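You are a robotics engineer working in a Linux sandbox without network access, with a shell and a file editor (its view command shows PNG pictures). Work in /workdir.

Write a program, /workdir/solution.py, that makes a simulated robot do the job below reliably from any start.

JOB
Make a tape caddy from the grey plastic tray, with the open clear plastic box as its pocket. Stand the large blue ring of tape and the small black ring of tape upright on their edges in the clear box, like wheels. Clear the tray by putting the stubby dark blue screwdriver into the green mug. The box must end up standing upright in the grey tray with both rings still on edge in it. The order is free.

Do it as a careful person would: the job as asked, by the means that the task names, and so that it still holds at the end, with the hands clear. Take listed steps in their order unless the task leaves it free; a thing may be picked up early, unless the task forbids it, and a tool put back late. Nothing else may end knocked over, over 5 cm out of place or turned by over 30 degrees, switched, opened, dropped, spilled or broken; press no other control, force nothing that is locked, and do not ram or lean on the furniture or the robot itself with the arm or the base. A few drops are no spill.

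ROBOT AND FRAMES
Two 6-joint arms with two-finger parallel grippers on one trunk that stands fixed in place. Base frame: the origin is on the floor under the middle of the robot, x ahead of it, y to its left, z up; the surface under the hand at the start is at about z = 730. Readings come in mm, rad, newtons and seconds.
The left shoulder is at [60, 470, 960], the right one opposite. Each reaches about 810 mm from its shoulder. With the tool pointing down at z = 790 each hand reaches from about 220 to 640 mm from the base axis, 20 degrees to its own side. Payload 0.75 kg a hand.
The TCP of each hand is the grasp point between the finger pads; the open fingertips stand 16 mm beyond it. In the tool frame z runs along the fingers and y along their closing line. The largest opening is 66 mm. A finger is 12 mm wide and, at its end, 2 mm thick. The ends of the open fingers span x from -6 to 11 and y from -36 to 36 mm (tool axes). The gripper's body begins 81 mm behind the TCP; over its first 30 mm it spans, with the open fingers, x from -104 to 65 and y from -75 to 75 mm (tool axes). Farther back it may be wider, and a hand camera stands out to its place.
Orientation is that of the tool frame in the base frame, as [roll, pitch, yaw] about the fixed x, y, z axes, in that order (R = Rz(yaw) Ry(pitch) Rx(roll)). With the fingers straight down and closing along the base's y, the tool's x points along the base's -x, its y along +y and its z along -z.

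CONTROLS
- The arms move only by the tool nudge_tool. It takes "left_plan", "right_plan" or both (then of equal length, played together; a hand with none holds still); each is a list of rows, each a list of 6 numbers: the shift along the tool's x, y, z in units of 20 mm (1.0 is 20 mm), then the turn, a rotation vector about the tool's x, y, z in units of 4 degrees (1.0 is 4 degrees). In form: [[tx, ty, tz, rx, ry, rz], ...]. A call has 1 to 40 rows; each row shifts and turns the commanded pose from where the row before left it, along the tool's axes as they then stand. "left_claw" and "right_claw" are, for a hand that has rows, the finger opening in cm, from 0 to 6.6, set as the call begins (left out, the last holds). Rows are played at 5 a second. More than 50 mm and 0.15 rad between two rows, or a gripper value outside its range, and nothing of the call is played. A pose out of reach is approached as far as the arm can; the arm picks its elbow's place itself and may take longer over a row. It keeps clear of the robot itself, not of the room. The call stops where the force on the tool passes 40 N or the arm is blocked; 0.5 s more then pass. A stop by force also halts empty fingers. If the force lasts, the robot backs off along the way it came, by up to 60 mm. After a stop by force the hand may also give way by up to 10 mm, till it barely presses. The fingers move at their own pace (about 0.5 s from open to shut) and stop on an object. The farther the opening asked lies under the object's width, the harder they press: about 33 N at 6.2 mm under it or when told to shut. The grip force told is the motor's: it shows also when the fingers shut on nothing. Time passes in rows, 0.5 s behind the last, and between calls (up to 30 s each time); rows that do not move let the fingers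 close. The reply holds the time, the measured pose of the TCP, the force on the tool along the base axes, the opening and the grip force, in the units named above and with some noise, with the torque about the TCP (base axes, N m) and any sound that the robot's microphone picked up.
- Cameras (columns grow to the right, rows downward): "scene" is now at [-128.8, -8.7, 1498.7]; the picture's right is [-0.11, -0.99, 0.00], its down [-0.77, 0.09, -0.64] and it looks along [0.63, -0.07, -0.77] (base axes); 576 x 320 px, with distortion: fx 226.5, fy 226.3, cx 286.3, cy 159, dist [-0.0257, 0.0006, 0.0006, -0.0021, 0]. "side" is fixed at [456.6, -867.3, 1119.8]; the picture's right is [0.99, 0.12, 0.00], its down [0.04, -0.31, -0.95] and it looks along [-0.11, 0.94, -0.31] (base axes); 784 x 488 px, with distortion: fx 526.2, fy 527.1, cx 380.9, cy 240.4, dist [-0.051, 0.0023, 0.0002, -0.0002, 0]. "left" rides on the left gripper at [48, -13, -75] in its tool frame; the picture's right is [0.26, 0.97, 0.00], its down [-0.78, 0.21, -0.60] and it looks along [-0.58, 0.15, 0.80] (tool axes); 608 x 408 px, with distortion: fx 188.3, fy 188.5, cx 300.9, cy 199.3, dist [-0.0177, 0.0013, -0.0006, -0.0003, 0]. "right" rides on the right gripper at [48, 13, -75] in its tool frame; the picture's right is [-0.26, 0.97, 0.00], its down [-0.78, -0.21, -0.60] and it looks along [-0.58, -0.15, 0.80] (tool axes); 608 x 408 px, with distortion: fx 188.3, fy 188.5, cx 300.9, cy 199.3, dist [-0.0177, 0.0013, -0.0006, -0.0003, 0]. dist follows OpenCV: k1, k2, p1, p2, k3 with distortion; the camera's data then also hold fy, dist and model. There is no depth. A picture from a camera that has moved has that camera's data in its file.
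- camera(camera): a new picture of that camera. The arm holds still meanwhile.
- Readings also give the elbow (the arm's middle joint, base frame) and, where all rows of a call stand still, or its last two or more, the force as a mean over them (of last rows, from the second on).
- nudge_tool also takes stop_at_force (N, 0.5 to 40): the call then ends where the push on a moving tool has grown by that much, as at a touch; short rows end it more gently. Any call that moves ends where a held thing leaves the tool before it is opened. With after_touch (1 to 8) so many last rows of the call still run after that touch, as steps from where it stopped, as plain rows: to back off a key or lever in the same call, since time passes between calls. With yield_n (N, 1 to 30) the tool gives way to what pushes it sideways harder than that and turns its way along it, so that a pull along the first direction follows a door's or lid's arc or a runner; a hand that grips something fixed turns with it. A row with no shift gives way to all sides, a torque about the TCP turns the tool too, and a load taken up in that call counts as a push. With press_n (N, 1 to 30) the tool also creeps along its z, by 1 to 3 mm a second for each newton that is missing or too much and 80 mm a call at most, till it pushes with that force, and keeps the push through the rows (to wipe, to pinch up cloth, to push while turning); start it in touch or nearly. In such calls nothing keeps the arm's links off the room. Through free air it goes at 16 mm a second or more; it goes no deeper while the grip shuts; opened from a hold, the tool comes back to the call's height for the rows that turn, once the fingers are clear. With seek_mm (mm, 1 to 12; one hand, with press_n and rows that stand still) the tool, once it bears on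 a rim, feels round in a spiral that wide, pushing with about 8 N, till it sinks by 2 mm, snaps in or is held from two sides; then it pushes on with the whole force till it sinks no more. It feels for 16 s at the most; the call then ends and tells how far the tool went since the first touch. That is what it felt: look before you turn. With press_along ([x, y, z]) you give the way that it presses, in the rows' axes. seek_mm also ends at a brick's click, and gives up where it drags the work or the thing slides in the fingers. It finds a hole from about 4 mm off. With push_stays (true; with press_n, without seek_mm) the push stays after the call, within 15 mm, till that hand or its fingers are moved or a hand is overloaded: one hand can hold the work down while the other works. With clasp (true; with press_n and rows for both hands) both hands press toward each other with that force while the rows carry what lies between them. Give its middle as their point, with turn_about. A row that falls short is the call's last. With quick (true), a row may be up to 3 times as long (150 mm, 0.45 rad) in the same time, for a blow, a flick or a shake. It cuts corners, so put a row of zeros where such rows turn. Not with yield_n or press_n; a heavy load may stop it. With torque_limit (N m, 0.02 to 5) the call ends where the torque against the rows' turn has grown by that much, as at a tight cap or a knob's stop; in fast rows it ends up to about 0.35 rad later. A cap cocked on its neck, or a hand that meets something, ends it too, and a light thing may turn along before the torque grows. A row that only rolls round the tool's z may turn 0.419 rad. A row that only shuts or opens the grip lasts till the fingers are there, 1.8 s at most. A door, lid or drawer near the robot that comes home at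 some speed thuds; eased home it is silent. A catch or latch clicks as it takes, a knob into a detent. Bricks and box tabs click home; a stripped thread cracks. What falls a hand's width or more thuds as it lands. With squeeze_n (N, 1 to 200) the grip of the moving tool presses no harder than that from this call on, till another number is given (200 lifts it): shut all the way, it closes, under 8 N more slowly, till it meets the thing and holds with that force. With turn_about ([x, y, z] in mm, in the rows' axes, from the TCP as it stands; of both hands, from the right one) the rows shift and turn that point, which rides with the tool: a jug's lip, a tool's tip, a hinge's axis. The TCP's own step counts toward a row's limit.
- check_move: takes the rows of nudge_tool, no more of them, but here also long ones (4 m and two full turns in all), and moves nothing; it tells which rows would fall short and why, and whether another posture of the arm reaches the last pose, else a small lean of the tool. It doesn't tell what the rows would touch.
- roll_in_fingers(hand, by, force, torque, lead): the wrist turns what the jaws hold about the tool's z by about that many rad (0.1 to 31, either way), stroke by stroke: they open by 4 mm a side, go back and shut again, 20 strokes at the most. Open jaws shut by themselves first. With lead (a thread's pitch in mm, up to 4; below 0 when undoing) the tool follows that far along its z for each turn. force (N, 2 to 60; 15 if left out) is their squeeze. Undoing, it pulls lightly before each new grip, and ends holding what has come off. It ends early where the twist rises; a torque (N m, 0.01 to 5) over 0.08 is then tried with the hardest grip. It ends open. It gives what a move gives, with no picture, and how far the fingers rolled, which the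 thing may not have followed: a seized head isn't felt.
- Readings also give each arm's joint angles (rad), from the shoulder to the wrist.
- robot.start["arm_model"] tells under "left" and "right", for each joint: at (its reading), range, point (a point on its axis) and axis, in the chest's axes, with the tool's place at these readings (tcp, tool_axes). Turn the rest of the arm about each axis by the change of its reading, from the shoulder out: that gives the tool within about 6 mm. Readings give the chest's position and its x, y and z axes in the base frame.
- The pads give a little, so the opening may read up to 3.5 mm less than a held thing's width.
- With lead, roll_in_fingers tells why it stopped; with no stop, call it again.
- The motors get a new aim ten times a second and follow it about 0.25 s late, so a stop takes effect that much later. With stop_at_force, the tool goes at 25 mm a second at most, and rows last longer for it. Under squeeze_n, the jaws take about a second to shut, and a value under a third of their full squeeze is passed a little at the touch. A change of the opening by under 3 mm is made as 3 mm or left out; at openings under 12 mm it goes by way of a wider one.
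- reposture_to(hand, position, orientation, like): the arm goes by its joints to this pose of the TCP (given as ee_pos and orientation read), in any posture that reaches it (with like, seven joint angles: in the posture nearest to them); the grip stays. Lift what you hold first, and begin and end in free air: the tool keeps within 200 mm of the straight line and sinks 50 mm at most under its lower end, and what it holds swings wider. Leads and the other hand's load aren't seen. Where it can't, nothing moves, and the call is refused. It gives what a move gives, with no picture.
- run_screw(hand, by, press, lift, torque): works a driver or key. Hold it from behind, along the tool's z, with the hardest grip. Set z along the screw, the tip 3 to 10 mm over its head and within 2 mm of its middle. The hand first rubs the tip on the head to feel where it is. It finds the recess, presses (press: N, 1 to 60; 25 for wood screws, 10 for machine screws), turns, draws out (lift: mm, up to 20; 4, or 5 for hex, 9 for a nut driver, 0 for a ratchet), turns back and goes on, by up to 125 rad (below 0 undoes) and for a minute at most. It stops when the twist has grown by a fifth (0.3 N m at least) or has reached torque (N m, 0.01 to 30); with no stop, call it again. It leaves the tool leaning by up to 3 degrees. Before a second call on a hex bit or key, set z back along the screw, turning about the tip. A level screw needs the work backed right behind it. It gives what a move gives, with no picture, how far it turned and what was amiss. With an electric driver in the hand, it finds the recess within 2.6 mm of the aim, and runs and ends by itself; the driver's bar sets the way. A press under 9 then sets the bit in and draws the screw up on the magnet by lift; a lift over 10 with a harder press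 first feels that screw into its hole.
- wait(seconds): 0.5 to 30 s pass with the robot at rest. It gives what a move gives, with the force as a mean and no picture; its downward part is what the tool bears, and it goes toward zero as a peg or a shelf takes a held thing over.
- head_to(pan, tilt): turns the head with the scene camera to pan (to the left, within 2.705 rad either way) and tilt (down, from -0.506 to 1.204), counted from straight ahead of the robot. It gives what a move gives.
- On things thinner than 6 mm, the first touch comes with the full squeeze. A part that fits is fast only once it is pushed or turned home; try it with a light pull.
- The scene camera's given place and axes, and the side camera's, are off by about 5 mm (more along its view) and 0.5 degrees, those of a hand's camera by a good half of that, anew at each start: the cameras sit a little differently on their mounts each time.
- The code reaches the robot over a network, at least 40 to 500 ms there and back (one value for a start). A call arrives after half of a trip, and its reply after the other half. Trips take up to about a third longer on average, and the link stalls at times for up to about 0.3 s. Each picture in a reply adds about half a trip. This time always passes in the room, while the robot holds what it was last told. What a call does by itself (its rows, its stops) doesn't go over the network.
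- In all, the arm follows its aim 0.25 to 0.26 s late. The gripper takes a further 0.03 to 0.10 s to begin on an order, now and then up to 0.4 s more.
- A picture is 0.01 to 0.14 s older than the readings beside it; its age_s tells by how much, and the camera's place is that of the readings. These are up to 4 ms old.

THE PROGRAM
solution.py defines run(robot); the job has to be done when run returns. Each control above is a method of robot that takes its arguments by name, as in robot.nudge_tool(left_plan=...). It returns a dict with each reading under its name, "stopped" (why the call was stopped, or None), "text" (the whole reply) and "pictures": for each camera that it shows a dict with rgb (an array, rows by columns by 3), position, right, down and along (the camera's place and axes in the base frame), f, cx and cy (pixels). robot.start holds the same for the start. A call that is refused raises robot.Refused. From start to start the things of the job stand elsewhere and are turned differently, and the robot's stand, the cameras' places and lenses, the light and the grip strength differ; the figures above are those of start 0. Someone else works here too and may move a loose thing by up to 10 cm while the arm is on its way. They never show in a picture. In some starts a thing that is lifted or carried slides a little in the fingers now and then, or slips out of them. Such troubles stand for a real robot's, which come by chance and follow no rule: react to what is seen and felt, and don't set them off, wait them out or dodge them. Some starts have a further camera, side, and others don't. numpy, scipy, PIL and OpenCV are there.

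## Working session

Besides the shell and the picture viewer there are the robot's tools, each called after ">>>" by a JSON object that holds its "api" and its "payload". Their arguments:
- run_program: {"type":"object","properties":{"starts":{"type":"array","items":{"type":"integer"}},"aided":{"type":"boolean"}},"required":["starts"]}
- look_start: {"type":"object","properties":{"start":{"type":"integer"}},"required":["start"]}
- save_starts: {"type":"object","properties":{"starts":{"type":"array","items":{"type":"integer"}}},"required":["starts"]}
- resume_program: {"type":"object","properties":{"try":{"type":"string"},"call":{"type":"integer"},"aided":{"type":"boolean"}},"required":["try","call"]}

Start 0 reads:
clock: 0.0
left_ee_pos: [350.0, 54.7, 1008.8]
left_orientation: [3.128, -0.009, 3.14]
left_force: [1.4, 0.4, 0.2]
left_ft_torque: [0.0, 0.01, -0.01]
left_width: 66.1
left_finger_force: 0.0
left_joint angles: [0.962, 0.565, 0.0, 0.916, 0.0, 1.677, 0.958]
left_elbow: [180.9, 297.0, 1181.8]
right_ee_pos: [278.3, -219.4, 1139.2]
right_orientation: [-3.133, -0.006, -3.14]
right_force: [0.4, -0.7, -0.2]
right_ft_torque: [0.04, -0.01, 0.03]
right_width: 66.1
right_finger_force: 0.1
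right_joint angles: [0.855, -0.051, 0.0, 1.365, -0.002, 1.838, 0.852]
right_elbow: [88.9, -437.1, 1263.0]
chest position: [-0.3, -0.0, 960.1]
chest axes: [[1.0, -0.0004, 0.0], [0.0004, 1.0, 0.0], [0.0, 0.0, 1.0]]
head pan, tilt: [-0.112, 0.883]
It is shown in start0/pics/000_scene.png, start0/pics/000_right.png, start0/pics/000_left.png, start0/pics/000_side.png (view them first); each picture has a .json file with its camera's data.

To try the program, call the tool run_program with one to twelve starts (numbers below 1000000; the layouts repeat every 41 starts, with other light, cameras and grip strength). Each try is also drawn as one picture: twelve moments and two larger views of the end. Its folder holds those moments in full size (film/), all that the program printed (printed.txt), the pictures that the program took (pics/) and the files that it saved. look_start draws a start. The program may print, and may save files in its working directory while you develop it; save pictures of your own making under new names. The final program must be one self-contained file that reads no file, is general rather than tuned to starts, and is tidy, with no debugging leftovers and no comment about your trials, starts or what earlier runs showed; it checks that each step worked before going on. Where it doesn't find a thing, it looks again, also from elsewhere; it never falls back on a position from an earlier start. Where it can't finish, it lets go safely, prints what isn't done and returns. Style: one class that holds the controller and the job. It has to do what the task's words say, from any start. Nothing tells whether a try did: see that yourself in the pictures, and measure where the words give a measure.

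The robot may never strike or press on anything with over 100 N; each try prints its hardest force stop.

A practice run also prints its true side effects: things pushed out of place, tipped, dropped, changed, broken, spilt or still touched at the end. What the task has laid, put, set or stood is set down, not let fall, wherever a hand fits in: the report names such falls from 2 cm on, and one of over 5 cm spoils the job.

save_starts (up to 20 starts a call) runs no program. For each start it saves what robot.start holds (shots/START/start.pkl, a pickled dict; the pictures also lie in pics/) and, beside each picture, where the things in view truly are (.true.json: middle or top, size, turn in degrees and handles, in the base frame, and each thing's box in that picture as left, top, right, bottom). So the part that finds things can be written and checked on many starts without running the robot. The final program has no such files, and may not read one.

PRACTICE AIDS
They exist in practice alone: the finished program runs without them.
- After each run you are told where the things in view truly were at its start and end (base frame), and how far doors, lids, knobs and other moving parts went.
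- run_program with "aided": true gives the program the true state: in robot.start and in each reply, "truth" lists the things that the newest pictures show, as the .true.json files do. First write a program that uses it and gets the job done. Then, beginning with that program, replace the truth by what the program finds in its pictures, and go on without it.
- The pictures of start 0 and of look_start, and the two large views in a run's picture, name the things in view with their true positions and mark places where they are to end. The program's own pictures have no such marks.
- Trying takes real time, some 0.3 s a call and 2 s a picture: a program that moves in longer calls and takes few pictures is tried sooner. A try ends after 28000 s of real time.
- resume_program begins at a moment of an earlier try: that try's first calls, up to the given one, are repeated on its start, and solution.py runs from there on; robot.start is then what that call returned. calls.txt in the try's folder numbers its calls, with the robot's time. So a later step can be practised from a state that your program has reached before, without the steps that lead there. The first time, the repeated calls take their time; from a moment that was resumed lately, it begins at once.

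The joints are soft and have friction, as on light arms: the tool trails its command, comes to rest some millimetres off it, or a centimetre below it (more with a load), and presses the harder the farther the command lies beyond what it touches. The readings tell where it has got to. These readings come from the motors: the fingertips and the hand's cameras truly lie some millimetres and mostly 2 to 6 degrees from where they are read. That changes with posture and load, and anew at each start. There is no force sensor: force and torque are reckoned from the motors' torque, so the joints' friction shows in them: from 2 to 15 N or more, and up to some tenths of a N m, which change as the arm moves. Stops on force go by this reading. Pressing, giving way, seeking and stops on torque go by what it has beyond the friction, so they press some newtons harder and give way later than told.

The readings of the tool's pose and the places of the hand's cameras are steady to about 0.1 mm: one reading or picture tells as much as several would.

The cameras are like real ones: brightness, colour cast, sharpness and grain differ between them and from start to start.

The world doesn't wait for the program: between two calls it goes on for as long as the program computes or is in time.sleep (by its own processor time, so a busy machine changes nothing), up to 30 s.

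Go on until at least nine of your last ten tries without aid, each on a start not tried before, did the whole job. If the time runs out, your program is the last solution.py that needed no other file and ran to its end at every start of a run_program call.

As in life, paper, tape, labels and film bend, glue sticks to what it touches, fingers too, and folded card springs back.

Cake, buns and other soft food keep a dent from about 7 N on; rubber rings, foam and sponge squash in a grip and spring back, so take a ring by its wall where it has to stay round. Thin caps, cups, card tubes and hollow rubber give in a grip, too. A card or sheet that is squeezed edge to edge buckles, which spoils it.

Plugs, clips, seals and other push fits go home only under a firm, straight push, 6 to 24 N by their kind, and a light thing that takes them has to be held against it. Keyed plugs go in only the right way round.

```bash
cd /workdir; ls -laR . | head -50; cat start0/pics/*.json; nproc; free -g; python3 -c "import numpy, scipy, cv2, PIL; print(numpy.__version__, scipy.__version__, cv2.__version__, PIL.__version__)"; python3 --version; pip list 2>/dev/null
```

```text
.:
total 16
drwxr-xr-x  4 agent agent 4096 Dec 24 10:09 .
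drwxr-xr-x 22 root  root  4096 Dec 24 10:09 ..
drwxr-xr-x  2 agent agent 4096 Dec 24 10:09 pics
drwxr-xr-x  3 agent agent 4096 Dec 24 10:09 start0

./pics:
total 8
drwxr-xr-x 2 agent agent 4096 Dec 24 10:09 .
drwxr-xr-x 4 agent agent 4096 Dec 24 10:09 ..

./start0:
total 12
drwxr-xr-x 3 agent agent 4096 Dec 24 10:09 .
drwxr-xr-x 4 agent agent 4096 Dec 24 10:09 ..
drwxr-xr-x 2 agent agent 4096 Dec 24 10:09 pics

./start0/pics:
total 1412
drwxr-xr-x 2 agent agent   4096 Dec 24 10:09 .
drwxr-xr-x 3 agent agent   4096 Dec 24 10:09 ..
-rw-r--r-- 1 agent agent    274 Jan  1  1970 000_left.json
-rw-r--r-- 1 agent agent 314549 Jan  1  1970 000_left.png
-rw-r--r-- 1 agent agent    278 Jan  1  1970 000_right.json
-rw-r--r-- 1 agent agent 313618 Jan  1  1970 000_right.png
-rw-r--r-- 1 agent agent    275 Jan  1  1970 000_scene.json
-rw-r--r-- 1 agent agent 283456 Jan  1  1970 000_scene.png
-rw-r--r-- 1 agent agent    272 Jan  1  1970 000_side.json
-rw-r--r-- 1 agent agent 500097 Jan  1  1970 000_side.png
{"position": [302.8, 41.1, 1083.0], "right": [-0.2534, 0.9672, 0.0179], "down": [0.7821, 0.1939, 0.5922], "along": [0.5693, 0.164, -0.8056], "f": 188.3, "cx": 300.9, "cy": 199.3, "fy": 188.5, "dist": [-0.0177, 0.0013, -0.0006, -0.0003, 0], "model": "radial", "age_s": 0.104}{"position": [230.8, -205.8, 1214.0], "right": [0.2551, 0.9669, -0.007], "down": [0.7797, -0.2014, 0.5929], "along": [0.5719, -0.1567, -0.8053], "f": 188.3, "cx": 300.9, "cy": 199.3, "fy": 188.5, "dist": [-0.0177, 0.0013, -0.0006, -0.0003, 0], "model": "radial", "age_s": 0.075}{"position": [-128.8, -8.7, 1498.7], "right": [-0.1114, -0.9938, 0.0], "down": [-0.7674, 0.086, -0.6354], "along": [0.6314, -0.0708, -0.7722], "f": 226.5, "cx": 286.3, "cy": 159.0, "fy": 226.3, "dist": [-0.0257, 0.0006, 0.0006, -0.0021, 0],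 "model": "radial", "age_s": 0.098}{"position": [456.6, -867.3, 1119.8], "right": [0.9931, 0.1175, 0.0], "down": [0.0363, -0.3071, -0.951], "along": [-0.1118, 0.9444, -0.3093], "f": 526.2, "cx": 380.9, "cy": 240.4, "fy": 527.1, "dist": [-0.051, 0.0023, 0.0002, -0.0002, 0], "model": "radial", "age_s": 0.09}2
               total        used        free      shared  buff/cache   available
Mem:               3           0           3           0           0           3
Swap:              0           0           0
2.3.5 1.16.1 4.12.0 12.3.0
Python 3.13.15
```

View /workdir/start0/pics/000_scene.png

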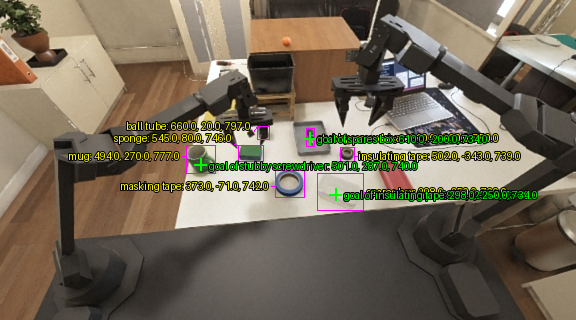

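View /workdir/start0/pics/000_right.png

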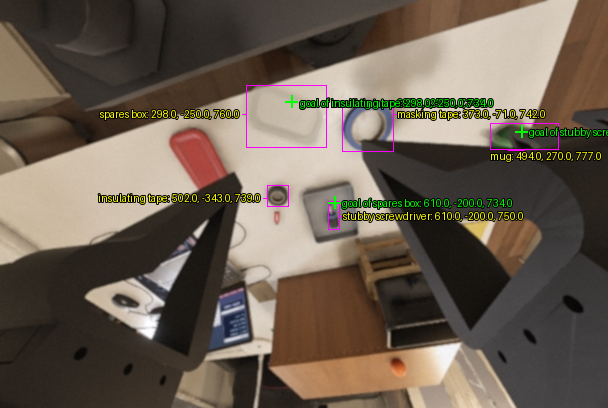

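View /workdir/start0/pics/000_left.png

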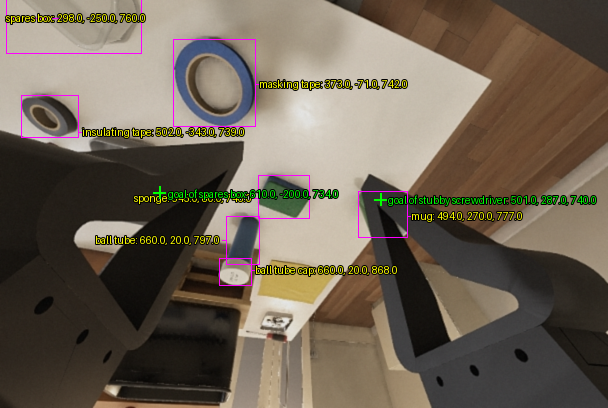

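View /workdir/start0/pics/000_side.png

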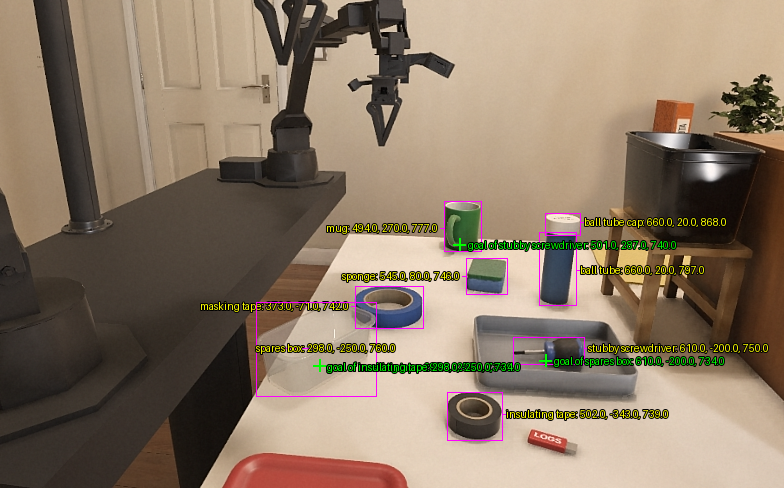

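>>> {"api": "save_starts", "payload": {"starts": [0,1,2,3,4,5,6,7,8,9,10,11,12,13,14,15,16,17,18,19]}}

```text
shots/0: start.pkl, pics/000_scene.true.json, pics/000_right.true.json, pics/000_left.true.json, pics/000_side.true.json
shots/1: start.pkl, pics/000_scene.true.json, pics/000_right.true.json, pics/000_left.true.json, pics/000_side.true.json
shots/2: start.pkl, pics/000_scene.true.json, pics/000_right.true.json, pics/000_left.true.json, pics/000_side.true.json
shots/3: start.pkl, pics/000_scene.true.json, pics/000_right.true.json, pics/000_left.true.json, pics/000_side.true.json
shots/4: start.pkl, pics/000_scene.true.json, pics/000_right.true.json, pics/000_left.true.json, pics/000_side.true.json
shots/5: start.pkl, pics/000_scene.true.json, pics/000_right.true.json, pics/000_left.true.json, pics/000_side.true.json
shots/6: start.pkl, pics/000_scene.true.json, pics/000_right.true.json, pics/000_left.true.json, pics/000_side.true.json
shots/7: start.pkl, pics/000_scene.true.json, pics/000_right.true.json, pics/000_left.true.json, pics/000_side.true.json
shots/8: start.pkl, pics/000_scene.true.json, pics/000_right.true.json, pics/000_left.true.json, pics/000_side.true.json
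shots/9: start.pkl, pics/000_scene.true.json, pics/000_right.true.json, pics/000_left.true.json, pics/000_side.true.json
shots/10: start.pkl, pics/000_scene.true.json, pics/000_right.true.json, pics/000_left.true.json, pics/000_side.true.json
shots/11: start.pkl, pics/000_scene.true.json, pics/000_right.true.json, pics/000_left.true.json, pics/000_side.true.json
shots/12: start.pkl, pics/000_scene.true.json, pics/000_right.true.json, pics/000_left.true.json, pics/000_side.true.json
shots/13: start.pkl, pics/000_scene.true.json, pics/000_right.true.json, pics/000_left.true.json, pics/000_side.true.json
shots/14: start.pkl, pics/000_scene.true.json, pics/000_right.true.json, pics/000_left.true.json, pics/000_side.true.json
shots/15: start.pkl, pics/000_scene.true.json, pics/000_right.true.json, pics/000_left.true.json, pics/000_side.true.json
shots/16: start.pkl, pics/000_scene.true.json, pics/000_right.true.json, pics/000_left.true.json, pics/000_side.true.json
shots/17: start.pkl, pics/000_scene.true.json, pics/000_right.true.json, pics/000_left.true.json, pics/000_side.true.json
shots/18: start.pkl, pics/000_scene.true.json, pics/000_right.true.json, pics/000_left.true.json, pics/000_side.true.json
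shots/19: start.pkl, pics/000_scene.true.json, pics/000_right.true.json, pics/000_left.true.json, pics/000_side.true.json
```

```bash
cd /workdir; ls shots/0 shots/0/pics; cat shots/0/pics/000_scene.true.json; echo; cat shots/0/pics/000_side.true.json; echo; python3 -c "
import pickle
s=pickle.load(open('shots/0/start.pkl','rb'))
for k,v in s.items():
    if k=='pictures':
        for c,p in v.items():
            print(c,{kk:(vv if kk!='rgb' else (vv.shape,vv.dtype)) for kk,vv in p.items()})
    else: print(k,repr(v))
"
```

```text
shots/0:
pics
start.pkl

shots/0/pics:
000_left.json
000_left.png
000_left.true.json
000_right.json
000_right.png
000_right.true.json
000_scene.json
000_scene.png
000_scene.true.json
000_side.json
000_side.png
000_side.true.json
{"time_s": 0.0, "things": [{"name": "masking tape", "centre": [373.0, -71.0, 742.0], "size": [112.0, 112.0, 25.0], "yaw": -7.0, "tilt": 0, "foot_top_z": [730.0, 755.0], "box": [275, 170, 304, 197]}, {"name": "spares box", "top": [298.0, -250.0, 734.0], "size": [130.0, 58.0], "yaw": 57.0}, {"name": "insulating tape", "centre": [502.0, -343.0, 739.0], "size": [62.0, 62.0, 19.0], "yaw": -41.0, "tilt": 0, "foot_top_z": [730.0, 749.0], "box": [340, 147, 354, 161]}, {"name": "stubby screwdriver", "centre": [610.0, -200.0, 750.0], "size": [95.0, 36.0, 33.0], "yaw": 180.0, "tilt": 0, "foot_top_z": [734.0, 767.0], "handles": [[636.0, -200.0, 750.0]], "box": [306, 128, 314, 146]}, {"name": "mug", "centre": [494.0, 270.0, 777.0], "size": [116.0, 78.0, 95.0], "yaw": -113.0, "tilt": 0, "foot_top_z": [730.0, 825.0], "handles": [[473.0, 221.0, 785.0]], "box": [186, 145, 215, 173]}, {"name": "spares box", "centre": [298.0, -250.0, 760.0], "size": [162.0, 90.0, 61.0], "yaw": 57.0, "tilt": 0, "foot_top_z": [730.0, 791.0], "box": [317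, 173, 363, 210]}, {"name": "ball tray", "top": [610.0, -200.0, 734.0], "size": [144.0, 194.0], "yaw": -90.0}, {"name": "sponge", "centre": [545.0, 80.0, 746.0], "corners": [[567.0, 30.0, 733.0], [582.0, 119.0, 733.0], [523.0, 129.0, 747.0], [508.0, 41.0, 759.0]], "top_z": 762.0, "box": [238, 145, 263, 161]}, {"name": "ball tube cap", "centre": [660.0, 20.0, 868.0], "size": [56.0, 56.0, 22.0], "yaw": 180.0, "tilt": 0, "foot_top_z": [857.0, 879.0]}, {"name": "ball tube", "centre": [660.0, 20.0, 797.0], "size": [49.0, 49.0, 135.0], "yaw": 180.0, "tilt": 0, "foot_top_z": [730.0, 865.0], "box": [257, 126, 269, 139]}]}
{"time_s": 0.0, "things": [{"name": "masking tape", "centre": [373.0, -71.0, 742.0], "size": [112.0, 112.0, 25.0], "yaw": -7.0, "tilt": 0, "foot_top_z": [730.0, 755.0], "box": [355, 286, 423, 328]}, {"name": "spares box", "top": [298.0, -250.0, 734.0], "size": [130.0, 58.0], "yaw": 57.0}, {"name": "insulating tape", "centre": [502.0, -343.0, 739.0], "size": [62.0, 62.0, 19.0], "yaw": -41.0, "tilt": 0, "foot_top_z": [730.0, 749.0], "box": [447, 392, 502, 440]}, {"name": "stubby screwdriver", "centre": [610.0, -200.0, 750.0], "size": [95.0, 36.0, 33.0], "yaw": 180.0, "tilt": 0, "foot_top_z": [734.0, 767.0], "handles": [[636.0, -200.0, 750.0]], "box": [513, 337, 584, 364]}, {"name": "mug", "centre": [494.0, 270.0, 777.0], "size": [116.0, 78.0, 95.0], "yaw": -113.0, "tilt": 0, "foot_top_z": [730.0, 825.0], "handles": [[473.0, 221.0, 785.0]], "box": [444, 201, 481, 251]}, {"name": "spares box", "centre": [298.0, -250.0, 760.0], "size": [162.0, 90.0, 61.0], "yaw": 57.0, "tilt": 0, "foot_top_z": [730.0, 791.0], "box": [256, 302, 376, 396]}, {"name": "ball tray", "top": [610.0, -200.0, 734.0], "size": [144.0, 194.0], "yaw": -90.0}, {"name": "sponge", "centre": [545.0,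 80.0, 746.0], "corners": [[567.0, 30.0, 733.0], [582.0, 119.0, 733.0], [523.0, 129.0, 747.0], [508.0, 41.0, 759.0]], "top_z": 762.0, "box": [466, 258, 507, 294]}, {"name": "ball tube cap", "centre": [660.0, 20.0, 868.0], "size": [56.0, 56.0, 22.0], "yaw": 180.0, "tilt": 0, "foot_top_z": [857.0, 879.0], "box": [545, 213, 580, 235]}, {"name": "ball tube", "centre": [660.0, 20.0, 797.0], "size": [49.0, 49.0, 135.0], "yaw": 180.0, "tilt": 0, "foot_top_z": [730.0, 865.0], "box": [539, 232, 576, 305]}]}
stopped None
text 'clock: 0.0\nleft_ee_pos: [350.0, 54.7, 1008.8]\nleft_orientation: [3.128, -0.009, 3.14]\nleft_force: [1.4, 0.4, 0.2]\nleft_ft_torque: [0.0, 0.01, -0.01]\nleft_width: 66.1\nleft_finger_force: 0.0\nleft_joint angles: [0.962, 0.565, 0.0, 0.916, 0.0, 1.677, 0.958]\nleft_elbow: [180.9, 297.0, 1181.8]\nright_ee_pos: [278.3, -219.4, 1139.2]\nright_orientation: [-3.133, -0.006, -3.14]\nright_force: [0.4, -0.7, -0.2]\nright_ft_torque: [0.04, -0.01, 0.03]\nright_width: 66.1\nright_finger_force: 0.1\nright_joint angles: [0.855, -0.051, 0.0, 1.365, -0.002, 1.838, 0.852]\nright_elbow: [88.9, -437.1, 1263.0]\nchest position: [-0.3, -0.0, 960.1]\nchest axes: [[1.0, -0.0004, 0.0], [0.0004, 1.0, 0.0], [0.0, 0.0, 1.0]]\nhead pan, tilt: [-0.112, 0.883]'
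clock 0.0
left_ee_pos [350.0, 54.7, 1008.8]
left_orientation [3.128, -0.009, 3.14]
left_force [1.4, 0.4, 0.2]
left_ft_torque [0.0, 0.01, -0.01]
left_width 66.1
left_finger_force 0.0
left_joint angles [0.962, 0.565, 0.0, 0.916, 0.0, 1.677, 0.958]
left_elbow [180.9, 297.0, 1181.8]
right_ee_pos [278.3, -219.4, 1139.2]
right_orientation [-3.133, -0.006, -3.14]
right_force [0.4, -0.7, -0.2]
right_ft_torque [0.04, -0.01, 0.03]
right_width 66.1
right_finger_force 0.1
right_joint angles [0.855, -0.051, 0.0, 1.365, -0.002, 1.838, 0.852]
right_elbow [88.9, -437.1, 1263.0]
chest position [-0.3, -0.0, 960.1]
chest axes [[1.0, -0.0004, 0.0], [0.0004, 1.0, 0.0], [0.0, 0.0, 1.0]]
head pan, tilt [-0.112, 0.883]
scene {'position': array([-128.8,   -8.7, 1498.7]), 'right': array([-0.1114, -0.9938,  0.    ]), 'down': array([-0.7674,  0.086 , -0.6354]), 'along': array([ 0.6314, -0.0708, -0.7722]), 'f': 226.5, 'cx': 286.3, 'cy': 159.0, 'fy': 226.3, 'dist': array([-0.0257,  0.0006,  0.0006, -0.0021,  0.    ]), 'model': 'radial', 'age_s': 0.098, 'rgb': ((320, 576, 3), dtype('uint8'))}
right {'position': array([ 230.8, -205.8, 1214. ]), 'right': array([ 0.2551,  0.9669, -0.007 ]), 'down': array([ 0.7797, -0.2014,  0.5929]), 'along': array([ 0.5719, -0.1567, -0.8053]), 'f': 188.3, 'cx': 300.9, 'cy': 199.3, 'fy': 188.5, 'dist': array([-0.0177,  0.0013, -0.0006, -0.0003,  0.    ]), 'model': 'radial', 'age_s': 0.075, 'rgb': ((408, 608, 3), dtype('uint8'))}
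left {'position': array([ 302.8,   41.1, 1083. ]), 'right': array([-0.2534,  0.9672,  0.0179]), 'down': array([0.7821, 0.1939, 0.5922]), 'along': array([ 0.5693,  0.164 , -0.8056]), 'f': 188.3, 'cx': 300.9, 'cy': 199.3, 'fy': 188.5, 'dist': array([-0.0177,  0.0013, -0.0006, -0.0003,  0.    ]), 'model': 'radial', 'age_s': 0.104, 'rgb': ((408, 608, 3), dtype('uint8'))}
side {'position': array([ 456.6, -867.3, 1119.8]), 'right': array([0.9931, 0.1175, 0.    ]), 'down': array([ 0.0363, -0.3071, -0.951 ]), 'along': array([-0.1118,  0.9444, -0.3093]), 'f': 526.2, 'cx': 380.9, 'cy': 240.4, 'fy': 527.1, 'dist': array([-0.051 ,  0.0023,  0.0002, -0.0002,  0.    ]), 'model': 'radial', 'age_s': 0.09, 'rgb': ((488, 784, 3), dtype('uint8'))}
arm_model {'left': {'at': [0.96133, 0.56496, 0.0, 0.91577, -0.00035, 1.67744, 0.95836], 'range': [[-3.05433, 3.05433], [-1.81514, 1.22173], [0.0, 0.0], [0.03491, 3.10669], [-3.05433, 3.05433], [-1.8326, 2.19911], [-3.05433, 3.05433]], 'point': [[60.0, 470.0, -48.0], [60.0, 470.0, 0.0], [60.0, 470.0, 0.0], [180.7, 297.1, 221.5], [294.8, 133.8, 239.5], [351.8, 52.1, 248.5], [350.8, 53.5, 143.8]], 'axis': [[0.0, 0.0, -1.0], [0.8199, 0.5725, 0.0], [0.0, 0.0, 0.0], [0.8199, 0.5725, 0.0], [-0.5701, 0.8166, -0.09], [0.8199, 0.5725, 0.0004], [0.0091, -0.0137, 0.9999]], 'slides': [False, False, False, False, False, False, False], 'tcp': [350.0, 54.8, 48.8], 'tool_axes': [[-1.0, 0.0021, 0.0084], [0.0022, 0.9999, 0.0137], [-0.0083, 0.0137, -0.9999]]}, 'right': {'at': [0.85521, -0.05061, 0.0, 1.36432, -0.00105, 1.83731, 0.85259], 'range': [[-3.05433, 3.05433], [-1.81514, 1.22173], [0.0, 0.0], [0.03491, 3.10669], [-3.05433, 3.05433], [-1.8326, 2.19911], [-3.05433, 3.05433]], 'point': [[60.0, -470.0, -48.1], [60.0, -470.0, 0.0], [60.0, -470.0, 0.0], [89.1, -436.6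, 302.6], [216.0, -290.6, 353.5], [279.4, -217.6, 378.9], [278.9, -218.4, 274.1]], 'axis': [[0.0, 0.0, 1.0], [-0.7547, 0.6561, 0.0], [0.0, 0.0, 0.0], [-0.7547, 0.6561, 0.0], [0.6345, 0.7299, 0.2542], [-0.7545, 0.6563, -0.0011], [-0.0054, -0.0079, -1.0]], 'slides': [False, False, False, False, False, False, False], 'tcp': [278.4, -219.2, 179.1], 'tool_axes': [[-1.0, -0.0015, 0.0046], [-0.0016, 1.0, -0.0079], [-0.0046, -0.0079, -1.0]]}}
```

>>> {"api": "save_starts", "payload": {"starts": [20,21,22,23,24,25,26,27,28,29]}}

```text
shots/20: start.pkl, pics/000_scene.true.json, pics/000_right.true.json, pics/000_left.true.json, pics/000_side.true.json
shots/21: start.pkl, pics/000_scene.true.json, pics/000_right.true.json, pics/000_left.true.json, pics/000_side.true.json
shots/22: start.pkl, pics/000_scene.true.json, pics/000_right.true.json, pics/000_left.true.json, pics/000_side.true.json
shots/23: start.pkl, pics/000_scene.true.json, pics/000_right.true.json, pics/000_left.true.json, pics/000_side.true.json
shots/24: start.pkl, pics/000_scene.true.json, pics/000_right.true.json, pics/000_left.true.json, pics/000_side.true.json
shots/25: start.pkl, pics/000_scene.true.json, pics/000_right.true.json, pics/000_left.true.json, pics/000_side.true.json
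shots/26: start.pkl, pics/000_scene.true.json, pics/000_right.true.json, pics/000_left.true.json, pics/000_side.true.json
shots/27: start.pkl, pics/000_scene.true.json, pics/000_right.true.json, pics/000_left.true.json, pics/000_side.true.json
shots/28: start.pkl, pics/000_scene.true.json, pics/000_right.true.json, pics/000_left.true.json, pics/000_side.true.json
shots/29: start.pkl, pics/000_scene.true.json, pics/000_right.true.json, pics/000_left.true.json, pics/000_side.true.json
```

```bash
cd /workdir; mkdir -p dev; cat > dev/list.py <<'E'
import json,glob,pickle,sys
for s in range(int(sys.argv[1]),int(sys.argv[2])):
    th={}
    for f in glob.glob(f'shots/{s}/pics/*.true.json'):
        for t in json.load(open(f))['things']:
            th[(t['name'],'top' in t)]=t
    st=pickle.load(open(f'shots/{s}/start.pkl','rb'))
    print('---',s,{c:(p['rgb'].shape[:2],p['f']) for c,p in st['pictures'].items()}, st['left_ee_pos'],st['right_ee_pos'],st['head pan, tilt'],st['chest position'])
    for k in sorted(th):
        t=th[k]
        print('   ',k,t.get('centre',t.get('top')),t.get('size'),t.get('yaw'),t.get('tilt'),t.get('foot_top_z'),t.get('handles',''))
E
python3 dev/list.py 0 14
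```

```text
--- 0 {'scene': ((320, 576), 226.5), 'right': ((408, 608), 188.3), 'left': ((408, 608), 188.3), 'side': ((488, 784), 526.2)} [350.0, 54.7, 1008.8] [278.3, -219.4, 1139.2] [-0.112, 0.883] [-0.3, -0.0, 960.1]
    ('ball tray', True) [610.0, -200.0, 734.0] [144.0, 194.0] -90.0 None None 
    ('ball tube', False) [660.0, 20.0, 797.0] [49.0, 49.0, 135.0] 180.0 0 [730.0, 865.0] 
    ('ball tube cap', False) [660.0, 20.0, 868.0] [56.0, 56.0, 22.0] 180.0 0 [857.0, 879.0] 
    ('insulating tape', False) [502.0, -343.0, 739.0] [62.0, 62.0, 19.0] -41.0 0 [730.0, 749.0] 
    ('masking tape', False) [373.0, -71.0, 742.0] [112.0, 112.0, 25.0] -7.0 0 [730.0, 755.0] 
    ('mug', False) [494.0, 270.0, 777.0] [116.0, 78.0, 95.0] -113.0 0 [730.0, 825.0] [[473.0, 221.0, 785.0]]
    ('spares box', False) [298.0, -250.0, 760.0] [162.0, 90.0, 61.0] 57.0 0 [730.0, 791.0] 
    ('spares box', True) [298.0, -250.0, 734.0] [130.0, 58.0] 57.0 None None 
    ('sponge', False) [545.0, 80.0, 746.0] None None None None 
    ('stubby screwdriver', False) [610.0, -200.0, 750.0] [95.0, 36.0, 33.0] 180.0 0 [734.0, 767.0] [[636.0, -200.0, 750.0]]
--- 1 {'scene': ((320, 576), 213.4), 'right': ((408, 608), 188.3), 'left': ((408, 608), 188.3), 'side': ((488, 784), 497.4)} [354.2, 14.1, 1008.0] [277.7, -220.3, 1130.1] [-0.024, 0.937] [0.2, -0.1, 960.0]
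    ('ball tray', True) [660.0, -200.0, 734.0] [144.0, 194.0] -90.0 None None 
    ('ball tube', False) [710.0, 20.0, 797.0] [49.0, 49.0, 135.0] 180.0 0 [730.0, 865.0] 
    ('ball tube cap', False) [710.0, 20.0, 868.0] [56.0, 56.0, 22.0] 180.0 0 [857.0, 879.0] 
    ('insulating tape', False) [545.0, -378.0, 739.0] [62.0, 62.0, 19.0] 6.0 0 [730.0, 749.0] 
    ('masking tape', False) [466.0, -44.0, 742.0] [112.0, 112.0, 25.0] -12.0 0 [730.0, 755.0] 
    ('mug', False) [493.0, 242.0, 777.0] [116.0, 78.0, 95.0] -153.0 0 [730.0, 825.0] [[446.0, 217.0, 785.0]]
    ('spares box', False) [472.0, -245.0, 760.0] [162.0, 90.0, 61.0] 89.0 0 [730.0, 791.0] 
    ('spares box', True) [472.0, -245.0, 734.0] [130.0, 58.0] 89.0 None None 
    ('sponge', False) [595.0, 80.0, 746.0] None None None None 
    ('stubby screwdriver', False) [660.0, -200.0, 750.0] [95.0, 36.0, 33.0] 180.0 0 [734.0, 767.0] [[686.0, -200.0, 750.0]]
--- 2 {'scene': ((320, 576), 232.3), 'right': ((408, 608), 188.3), 'left': ((408, 608), 188.3), 'side': ((488, 784), 543.2)} [354.8, 6.3, 1008.2] [353.0, -366.7, 1102.0] [-0.358, 0.939] [0.1, 0.0, 960.2]
    ('ball tray', True) [610.0, -250.0, 734.0] [144.0, 194.0] -90.0 None None 
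    ('ball tube', False) [660.0, -30.0, 797.0] [49.0, 49.0, 135.0] -180.0 0 [730.0, 865.0] 
    ('ball tube cap', False) [660.0, -30.0, 868.0] [56.0, 56.0, 22.0] -180.0 0 [857.0, 879.0] 
    ('insulating tape', False) [496.0, -394.0, 739.0] [62.0, 62.0, 19.0] 116.0 0 [730.0, 749.0] 
    ('lid', False) [350.0, -550.0, 748.0] [170.0, 98.0, 17.0] -180.0 0 [740.0, 757.0] 
    ('masking tape', False) [356.0, -128.0, 742.0] [112.0, 112.0, 25.0] 95.0 0 [730.0, 755.0] 
    ('mug', False) [548.0, 201.0, 777.0] [116.0, 78.0, 95.0] 80.0 0 [730.0, 825.0] [[557.0, 253.0, 785.0]]
    ('spares box', False) [320.0, -395.0, 760.0] [162.0, 90.0, 61.0] 18.0 0 [730.0, 791.0] 
    ('spares box', True) [320.0, -395.0, 734.0] [130.0, 58.0] 18.0 None None 
    ('sponge', False) [545.0, 30.0, 746.0] None None None None 
    ('stubby screwdriver', False) [610.0, -250.0, 750.0] [95.0, 36.0, 33.0] -180.0 0 [734.0, 767.0] [[636.0, -250.0, 750.0]]
    ('usb stick', False) [586.0, -425.0, 734.0] [18.0, 8.0, 51.0] -110.0 90 [730.0, 738.0] 
--- 3 {'scene': ((320, 576), 275.6), 'right': ((408, 608), 188.3), 'left': ((408, 608), 188.3), 'side': ((488, 784), 567.6)} [286.8, 42.9, 1041.2] [423.5, -343.4, 1056.4] [-0.14, 0.96] [0.1, 0.1, 960.1]
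    ('ball tray', False) [610.0, -150.0, 746.0] [150.0, 200.0, 32.0] -90.0 0 [730.0, 762.0] 
    ('ball tray', True) [610.0, -150.0, 734.0] [144.0, 194.0] -90.0 None None 
    ('ball tube', False) [660.0, 70.0, 797.0] [49.0, 49.0, 135.0] -180.0 0 [730.0, 865.0] 
    ('ball tube cap', False) [660.0, 70.0, 868.0] [56.0, 56.0, 22.0] -180.0 0 [857.0, 879.0] 
    ('insulating tape', False) [503.0, -388.0, 739.0] [62.0, 62.0, 19.0] -114.0 0 [730.0, 749.0] 
    ('lid', False) [350.0, -450.0, 748.0] [170.0, 98.0, 17.0] -180.0 0 [740.0, 757.0] 
    ('masking tape', False) [367.0, -42.0, 742.0] [112.0, 112.0, 25.0] -169.0 0 [730.0, 755.0] 
    ('mug', False) [468.0, 299.0, 777.0] [116.0, 78.0, 95.0] -22.0 0 [730.0, 825.0] [[517.0, 280.0, 785.0]]
    ('spares box', False) [385.0, -282.0, 760.0] [162.0, 90.0, 61.0] -178.0 0 [730.0, 791.0] 
    ('spares box', True) [385.0, -282.0, 734.0] [130.0, 58.0] -178.0 None None 
    ('sponge', False) [545.0, 130.0, 746.0] None None None None 
    ('stubby screwdriver', False) [610.0, -150.0, 750.0] [95.0, 36.0, 33.0] -180.0 0 [734.0, 767.0] [[636.0, -150.0, 750.0]]
    ('usb stick', False) [586.0, -325.0, 734.0] [18.0, 8.0, 51.0] -110.0 90 [730.0, 738.0] 
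--- 4 {'scene': ((320, 576), 281.4), 'right': ((408, 608), 188.3), 'left': ((408, 608), 188.3), 'side': ((488, 784), 484.3)} [354.4, 7.8, 1008.7] [325.5, -263.1, 1084.2] [-0.333, 0.843] [-0.1, -0.1, 960.0]
    ('ball tray', True) [660.0, -200.0, 734.0] [144.0, 194.0] -90.0 None None 
    ('ball tube', False) [710.0, 20.0, 797.0] [49.0, 49.0, 135.0] 180.0 0 [730.0, 865.0] 
    ('ball tube cap', False) [710.0, 20.0, 868.0] [56.0, 56.0, 22.0] 180.0 0 [857.0, 879.0] 
    ('insulating tape', False) [554.0, -397.0, 739.0] [62.0, 62.0, 19.0] 87.0 0 [730.0, 749.0] 
    ('lid', False) [400.0, -500.0, 748.0] [170.0, 98.0, 17.0] 180.0 0 [740.0, 757.0] 
    ('masking tape', False) [363.0, -60.0, 742.0] [112.0, 112.0, 25.0] -8.0 0 [730.0, 755.0] 
    ('mug', False) [570.0, 249.0, 777.0] [116.0, 78.0, 95.0] -6.0 0 [730.0, 825.0] [[623.0, 243.0, 785.0]]
    ('spares box', False) [418.0, -317.0, 760.0] [162.0, 90.0, 61.0] 129.0 0 [730.0, 791.0] 
    ('spares box', True) [418.0, -317.0, 734.0] [130.0, 58.0] 129.0 None None 
    ('sponge', False) [595.0, 80.0, 746.0] None None None None 
    ('stubby screwdriver', False) [660.0, -200.0, 750.0] [95.0, 36.0, 33.0] 180.0 0 [734.0, 767.0] [[686.0, -200.0, 750.0]]
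--- 5 {'scene': ((320, 576), 242.0), 'right': ((408, 608), 188.3), 'left': ((408, 608), 188.3), 'side': ((488, 784), 505.6)} [290.0, 3.3, 1009.8] [398.8, -395.4, 1090.0] [-0.264, 0.974] [0.1, 0.0, 959.9]
    ('ball tray', True) [660.0, -200.0, 734.0] [144.0, 194.0] -90.0 None None 
    ('ball tube cap', False) [710.0, 20.0, 868.0] [56.0, 56.0, 22.0] 180.0 0 [857.0, 879.0] 
    ('insulating tape', False) [586.0, -450.0, 739.0] [62.0, 62.0, 19.0] -86.0 0 [730.0, 749.0] 
    ('lid', False) [400.0, -500.0, 748.0] [170.0, 98.0, 17.0] 180.0 0 [740.0, 757.0] 
    ('masking tape', False) [364.0, 10.0, 742.0] [112.0, 112.0, 25.0] -22.0 0 [730.0, 755.0] 
    ('mug', False) [574.0, 236.0, 777.0] [116.0, 78.0, 95.0] -94.0 0 [730.0, 825.0] [[570.0, 182.0, 785.0]]
    ('spares box', False) [411.0, -330.0, 760.0] [162.0, 90.0, 61.0] 114.0 0 [730.0, 791.0] 
    ('spares box', True) [411.0, -330.0, 734.0] [130.0, 58.0] 114.0 None None 
    ('sponge', False) [595.0, 80.0, 746.0] None None None None 
    ('stubby screwdriver', False) [660.0, -200.0, 750.0] [95.0, 36.0, 33.0] 180.0 0 [734.0, 767.0] [[686.0, -200.0, 750.0]]
    ('usb stick', False) [636.0, -375.0, 734.0] [18.0, 8.0, 51.0] -110.0 90 [730.0, 738.0] 
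--- 6 {'scene': ((320, 576), 226.0), 'right': ((408, 608), 188.3), 'left': ((408, 608), 188.3), 'side': ((488, 784), 636.8)} [346.4, 72.8, 1009.4] [361.3, -312.3, 1084.9] [-0.244, 0.859] [-0.0, -0.0, 960.0]
    ('ball tray', True) [660.0, -200.0, 734.0] [144.0, 194.0] -90.0 None None 
    ('ball tube', False) [710.0, 20.0, 797.0] [49.0, 49.0, 135.0] 180.0 0 [730.0, 865.0] 
    ('ball tube cap', False) [710.0, 20.0, 868.0] [56.0, 56.0, 22.0] 180.0 0 [857.0, 879.0] 
    ('insulating tape', False) [536.0, -449.0, 739.0] [62.0, 62.0, 19.0] 75.0 0 [730.0, 749.0] 
    ('lid', False) [400.0, -500.0, 748.0] [170.0, 98.0, 17.0] 180.0 0 [740.0, 757.0] 
    ('masking tape', False) [444.0, 79.0, 742.0] [112.0, 112.0, 25.0] 89.0 0 [730.0, 755.0] 
    ('mug', False) [574.0, 229.0, 777.0] [116.0, 78.0, 95.0] 171.0 0 [730.0, 825.0] [[522.0, 237.0, 785.0]]
    ('spares box', False) [365.0, -247.0, 760.0] [162.0, 90.0, 61.0] 100.0 0 [730.0, 791.0] 
    ('spares box', True) [365.0, -247.0, 734.0] [130.0, 58.0] 100.0 None None 
    ('sponge', False) [595.0, 80.0, 746.0] None None None None 
    ('stubby screwdriver', False) [660.0, -200.0, 750.0] [95.0, 36.0, 33.0] 180.0 0 [734.0, 767.0] [[686.0, -200.0, 750.0]]
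    ('usb stick', False) [636.0, -375.0, 734.0] [18.0, 8.0, 51.0] -110.0 90 [730.0, 738.0] 
--- 7 {'scene': ((320, 576), 226.9), 'right': ((408, 608), 188.3), 'left': ((408, 608), 188.3), 'side': ((488, 784), 569.6)} [278.4, 81.8, 1057.6] [299.7, -189.6, 1097.2] [0.079, 0.977] [0.1, -0.1, 959.9]
    ('ball tray', True) [610.0, -150.0, 734.0] [144.0, 194.0] -90.0 None None 
    ('ball tube cap', False) [660.0, 70.0, 868.0] [56.0, 56.0, 22.0] 180.0 0 [857.0, 879.0] 
    ('insulating tape', False) [579.0, -401.0, 739.0] [62.0, 62.0, 19.0] 44.0 0 [730.0, 749.0] 
    ('lid', False) [350.0, -450.0, 748.0] [170.0, 98.0, 17.0] 180.0 0 [740.0, 757.0] 
    ('masking tape', False) [338.0, 87.0, 742.0] [112.0, 112.0, 25.0] -145.0 0 [730.0, 755.0] 
    ('mug', False) [499.0, 303.0, 777.0] [116.0, 78.0, 95.0] 158.0 0 [730.0, 825.0] [[449.0, 323.0, 785.0]]
    ('spares box', False) [356.0, -195.0, 760.0] [162.0, 90.0, 61.0] -12.0 0 [730.0, 791.0] 
    ('spares box', True) [356.0, -195.0, 734.0] [130.0, 58.0] -12.0 None None 
    ('sponge', False) [545.0, 130.0, 746.0] None None None None 
    ('stubby screwdriver', False) [610.0, -150.0, 750.0] [95.0, 36.0, 33.0] 180.0 0 [734.0, 767.0] [[636.0, -150.0, 750.0]]
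--- 8 {'scene': ((320, 576), 233.7), 'right': ((408, 608), 188.3), 'left': ((408, 608), 188.3), 'side': ((488, 784), 541.1)} [354.0, 5.6, 1008.7] [427.3, -341.8, 1043.8] [-0.283, 0.801] [-0.1, 0.1, 960.1]
    ('ball tray', False) [660.0, -200.0, 746.0] [150.0, 200.0, 32.0] -90.0 0 [730.0, 762.0] 
    ('ball tray', True) [660.0, -200.0, 734.0] [144.0, 194.0] -90.0 None None 
    ('ball tube', False) [710.0, 20.0, 797.0] [49.0, 49.0, 135.0] -180.0 0 [730.0, 865.0] 
    ('ball tube cap', False) [710.0, 20.0, 868.0] [56.0, 56.0, 22.0] -180.0 0 [857.0, 879.0] 
    ('insulating tape', False) [499.0, -351.0, 739.0] [62.0, 62.0, 19.0] 123.0 0 [730.0, 749.0] 
    ('lid', False) [400.0, -500.0, 748.0] [170.0, 98.0, 17.0] -180.0 0 [740.0, 757.0] 
    ('masking tape', False) [335.0, -43.0, 742.0] [112.0, 112.0, 25.0] -95.0 0 [730.0, 755.0] 
    ('mug', False) [533.0, 225.0, 777.0] [116.0, 78.0, 95.0] -56.0 0 [730.0, 825.0] [[563.0, 181.0, 785.0]]
    ('spares box', False) [364.0, -228.0, 760.0] [162.0, 90.0, 61.0] 170.0 0 [730.0, 791.0] 
    ('spares box', True) [364.0, -228.0, 734.0] [130.0, 58.0] 170.0 None None 
    ('sponge', False) [595.0, 80.0, 746.0] None None None None 
    ('stubby screwdriver', False) [660.0, -200.0, 750.0] [95.0, 36.0, 33.0] -180.0 0 [734.0, 767.0] [[686.0, -200.0, 750.0]]
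    ('usb stick', False) [636.0, -375.0, 734.0] [18.0, 8.0, 51.0] -110.0 90 [730.0, 738.0] 
--- 9 {'scene': ((320, 576), 236.3), 'right': ((408, 608), 188.3), 'left': ((408, 608), 188.3), 'side': ((488, 784), 504.8)} [346.7, 72.7, 1009.8] [292.5, -199.5, 1137.7] [-0.269, 0.951] [-0.1, -0.1, 960.2]
    ('ball tray', True) [660.0, -150.0, 734.0] [144.0, 194.0] -90.0 None None 
    ('ball tube', False) [710.0, 70.0, 797.0] [49.0, 49.0, 135.0] 180.0 0 [730.0, 865.0] 
    ('ball tube cap', False) [710.0, 70.0, 868.0] [56.0, 56.0, 22.0] 180.0 0 [857.0, 879.0] 
    ('insulating tape', False) [503.0, -284.0, 739.0] [62.0, 62.0, 19.0] 160.0 0 [730.0, 749.0] 
    ('masking tape', False) [354.0, -35.0, 742.0] [112.0, 112.0, 25.0] 68.0 0 [730.0, 755.0] 
    ('mug', False) [596.0, 310.0, 777.0] [116.0, 78.0, 95.0] 69.0 0 [730.0, 825.0] [[615.0, 360.0, 785.0]]
    ('spares box', False) [384.0, -266.0, 760.0] [162.0, 90.0, 61.0] 102.0 0 [730.0, 791.0] 
    ('spares box', True) [384.0, -266.0, 734.0] [130.0, 58.0] 102.0 None None 
    ('sponge', False) [595.0, 130.0, 746.0] None None None None 
    ('stubby screwdriver', False) [660.0, -150.0, 750.0] [95.0, 36.0, 33.0] 180.0 0 [734.0, 767.0] [[686.0, -150.0, 750.0]]
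--- 10 {'scene': ((320, 576), 272.4), 'right': ((408, 608), 188.3), 'left': ((408, 608), 188.3), 'side': ((488, 784), 551.4)} [344.5, 82.5, 1010.0] [314.2, -276.7, 1113.2] [0.15, 0.901] [-0.3, -0.0, 960.2]
    ('ball tray', True) [660.0, -200.0, 734.0] [144.0, 194.0] -90.0 None None 
    ('ball tube', False) [710.0, 20.0, 797.0] [49.0, 49.0, 135.0] 180.0 0 [730.0, 865.0] 
    ('ball tube cap', False) [710.0, 20.0, 868.0] [56.0, 56.0, 22.0] 180.0 0 [857.0, 879.0] 
    ('insulating tape', False) [453.0, -355.0, 739.0] [62.0, 62.0, 19.0] 159.0 0 [730.0, 749.0] 
    ('lid', False) [400.0, -500.0, 748.0] [170.0, 98.0, 17.0] 180.0 0 [740.0, 757.0] 
    ('masking tape', False) [416.0, 27.0, 742.0] [112.0, 112.0, 25.0] 2.0 0 [730.0, 755.0] 
    ('mug', False) [523.0, 306.0, 777.0] [116.0, 78.0, 95.0] -155.0 0 [730.0, 825.0] [[474.0, 283.0, 785.0]]
    ('spares box', False) [367.0, -190.0, 760.0] [162.0, 90.0, 61.0] 10.0 0 [730.0, 791.0] 
    ('spares box', True) [367.0, -190.0, 734.0] [130.0, 58.0] 10.0 None None 
    ('sponge', False) [595.0, 80.0, 746.0] None None None None 
    ('stubby screwdriver', False) [660.0, -200.0, 750.0] [95.0, 36.0, 33.0] 180.0 0 [734.0, 767.0] [[686.0, -200.0, 750.0]]
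--- 11 {'scene': ((320, 576), 226.5), 'right': ((408, 608), 188.3), 'left': ((408, 608), 188.3), 'side': ((488, 784), 568.3)} [353.9, 17.2, 1008.1] [402.5, -383.4, 1095.0] [-0.267, 0.923] [0.0, -0.1, 960.1]
    ('ball tray', True) [660.0, -250.0, 734.0] [144.0, 194.0] -90.0 None None 
    ('ball tube', False) [710.0, -30.0, 797.0] [49.0, 49.0, 135.0] 180.0 0 [730.0, 865.0] 
    ('ball tube cap', False) [710.0, -30.0, 868.0] [56.0, 56.0, 22.0] 180.0 0 [857.0, 879.0] 
    ('insulating tape', False) [450.0, -408.0, 739.0] [62.0, 62.0, 19.0] -9.0 0 [730.0, 749.0] 
    ('lid', False) [400.0, -550.0, 748.0] [170.0, 98.0, 17.0] 180.0 0 [740.0, 757.0] 
    ('masking tape', False) [412.0, -15.0, 742.0] [112.0, 112.0, 25.0] 71.0 0 [730.0, 755.0] 
    ('mug', False) [640.0, 204.0, 777.0] [116.0, 78.0, 95.0] -147.0 0 [730.0, 825.0] [[595.0, 174.0, 785.0]]
    ('spares box', False) [345.0, -277.0, 760.0] [162.0, 90.0, 61.0] 159.0 0 [730.0, 791.0] 
    ('spares box', True) [345.0, -277.0, 734.0] [130.0, 58.0] 159.0 None None 
    ('sponge', False) [595.0, 30.0, 746.0] None None None None 
    ('stubby screwdriver', False) [660.0, -250.0, 750.0] [95.0, 36.0, 33.0] 180.0 0 [734.0, 767.0] [[686.0, -250.0, 750.0]]
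    ('usb stick', False) [636.0, -425.0, 734.0] [18.0, 8.0, 51.0] -110.0 90 [730.0, 738.0] 
--- 12 {'scene': ((320, 576), 261.1), 'right': ((408, 608), 188.3), 'left': ((408, 608), 188.3), 'side': ((488, 784), 583.5)} [353.3, 29.3, 1008.9] [421.6, -398.9, 1064.7] [0.073, 0.881] [0.1, -0.1, 959.9]
    ('ball tray', False) [660.0, -250.0, 746.0] [150.0, 200.0, 32.0] -90.0 0 [730.0, 762.0] 
    ('ball tray', True) [660.0, -250.0, 734.0] [144.0, 194.0] -90.0 None None 
    ('ball tube', False) [710.0, -30.0, 797.0] [49.0, 49.0, 135.0] 180.0 0 [730.0, 865.0] 
    ('ball tube cap', False) [710.0, -30.0, 868.0] [56.0, 56.0, 22.0] 180.0 0 [857.0, 879.0] 
    ('insulating tape', False) [514.0, -433.0, 739.0] [62.0, 62.0, 19.0] -112.0 0 [730.0, 749.0] 
    ('lid', False) [400.0, -550.0, 748.0] [170.0, 98.0, 17.0] 180.0 0 [740.0, 757.0] 
    ('masking tape', False) [402.0, -13.0, 742.0] [112.0, 112.0, 25.0] -47.0 0 [730.0, 755.0] 
    ('mug', False) [630.0, 214.0, 777.0] [116.0, 78.0, 95.0] -16.0 0 [730.0, 825.0] [[682.0, 199.0, 785.0]]
    ('spares box', False) [373.0, -283.0, 760.0] [162.0, 90.0, 61.0] -140.0 0 [730.0, 791.0] 
    ('spares box', True) [373.0, -283.0, 734.0] [130.0, 58.0] -140.0 None None 
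    ('sponge', False) [595.0, 30.0, 746.0] None None None None 
    ('stubby screwdriver', False) [660.0, -250.0, 750.0] [95.0, 36.0, 33.0] 180.0 0 [734.0, 767.0] [[686.0, -250.0, 750.0]]
    ('usb stick', False) [636.0, -425.0, 734.0] [18.0, 8.0, 51.0] -110.0 90 [730.0, 738.0] 
--- 13 {'scene': ((320, 576), 217.9), 'right': ((408, 608), 188.3), 'left': ((408, 608), 188.3), 'side': ((488, 784), 489.9)} [285.4, 51.0, 1058.9] [291.1, -201.6, 1117.7] [-0.099, 0.906] [-0.1, 0.1, 960.0]
    ('ball tray', True) [660.0, -150.0, 734.0] [144.0, 194.0] -90.0 None None 
    ('insulating tape', False) [539.0, -281.0, 739.0] [62.0, 62.0, 19.0] -107.0 0 [730.0, 749.0] 
    ('masking tape', False) [465.0, -38.0, 742.0] [112.0, 112.0, 25.0] -87.0 0 [730.0, 755.0] 
    ('mug', False) [518.0, 309.0, 777.0] [116.0, 78.0, 95.0] 170.0 0 [730.0, 825.0] [[465.0, 319.0, 785.0]]
    ('spares box', False) [345.0, -190.0, 760.0] [162.0, 90.0, 61.0] -180.0 0 [730.0, 791.0] 
    ('spares box', True) [345.0, -190.0, 734.0] [130.0, 58.0] -180.0 None None 
    ('sponge', False) [595.0, 130.0, 746.0] None None None None 
    ('stubby screwdriver', False) [660.0, -150.0, 750.0] [95.0, 36.0, 33.0] 180.0 0 [734.0, 767.0] [[686.0, -150.0, 750.0]]
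```

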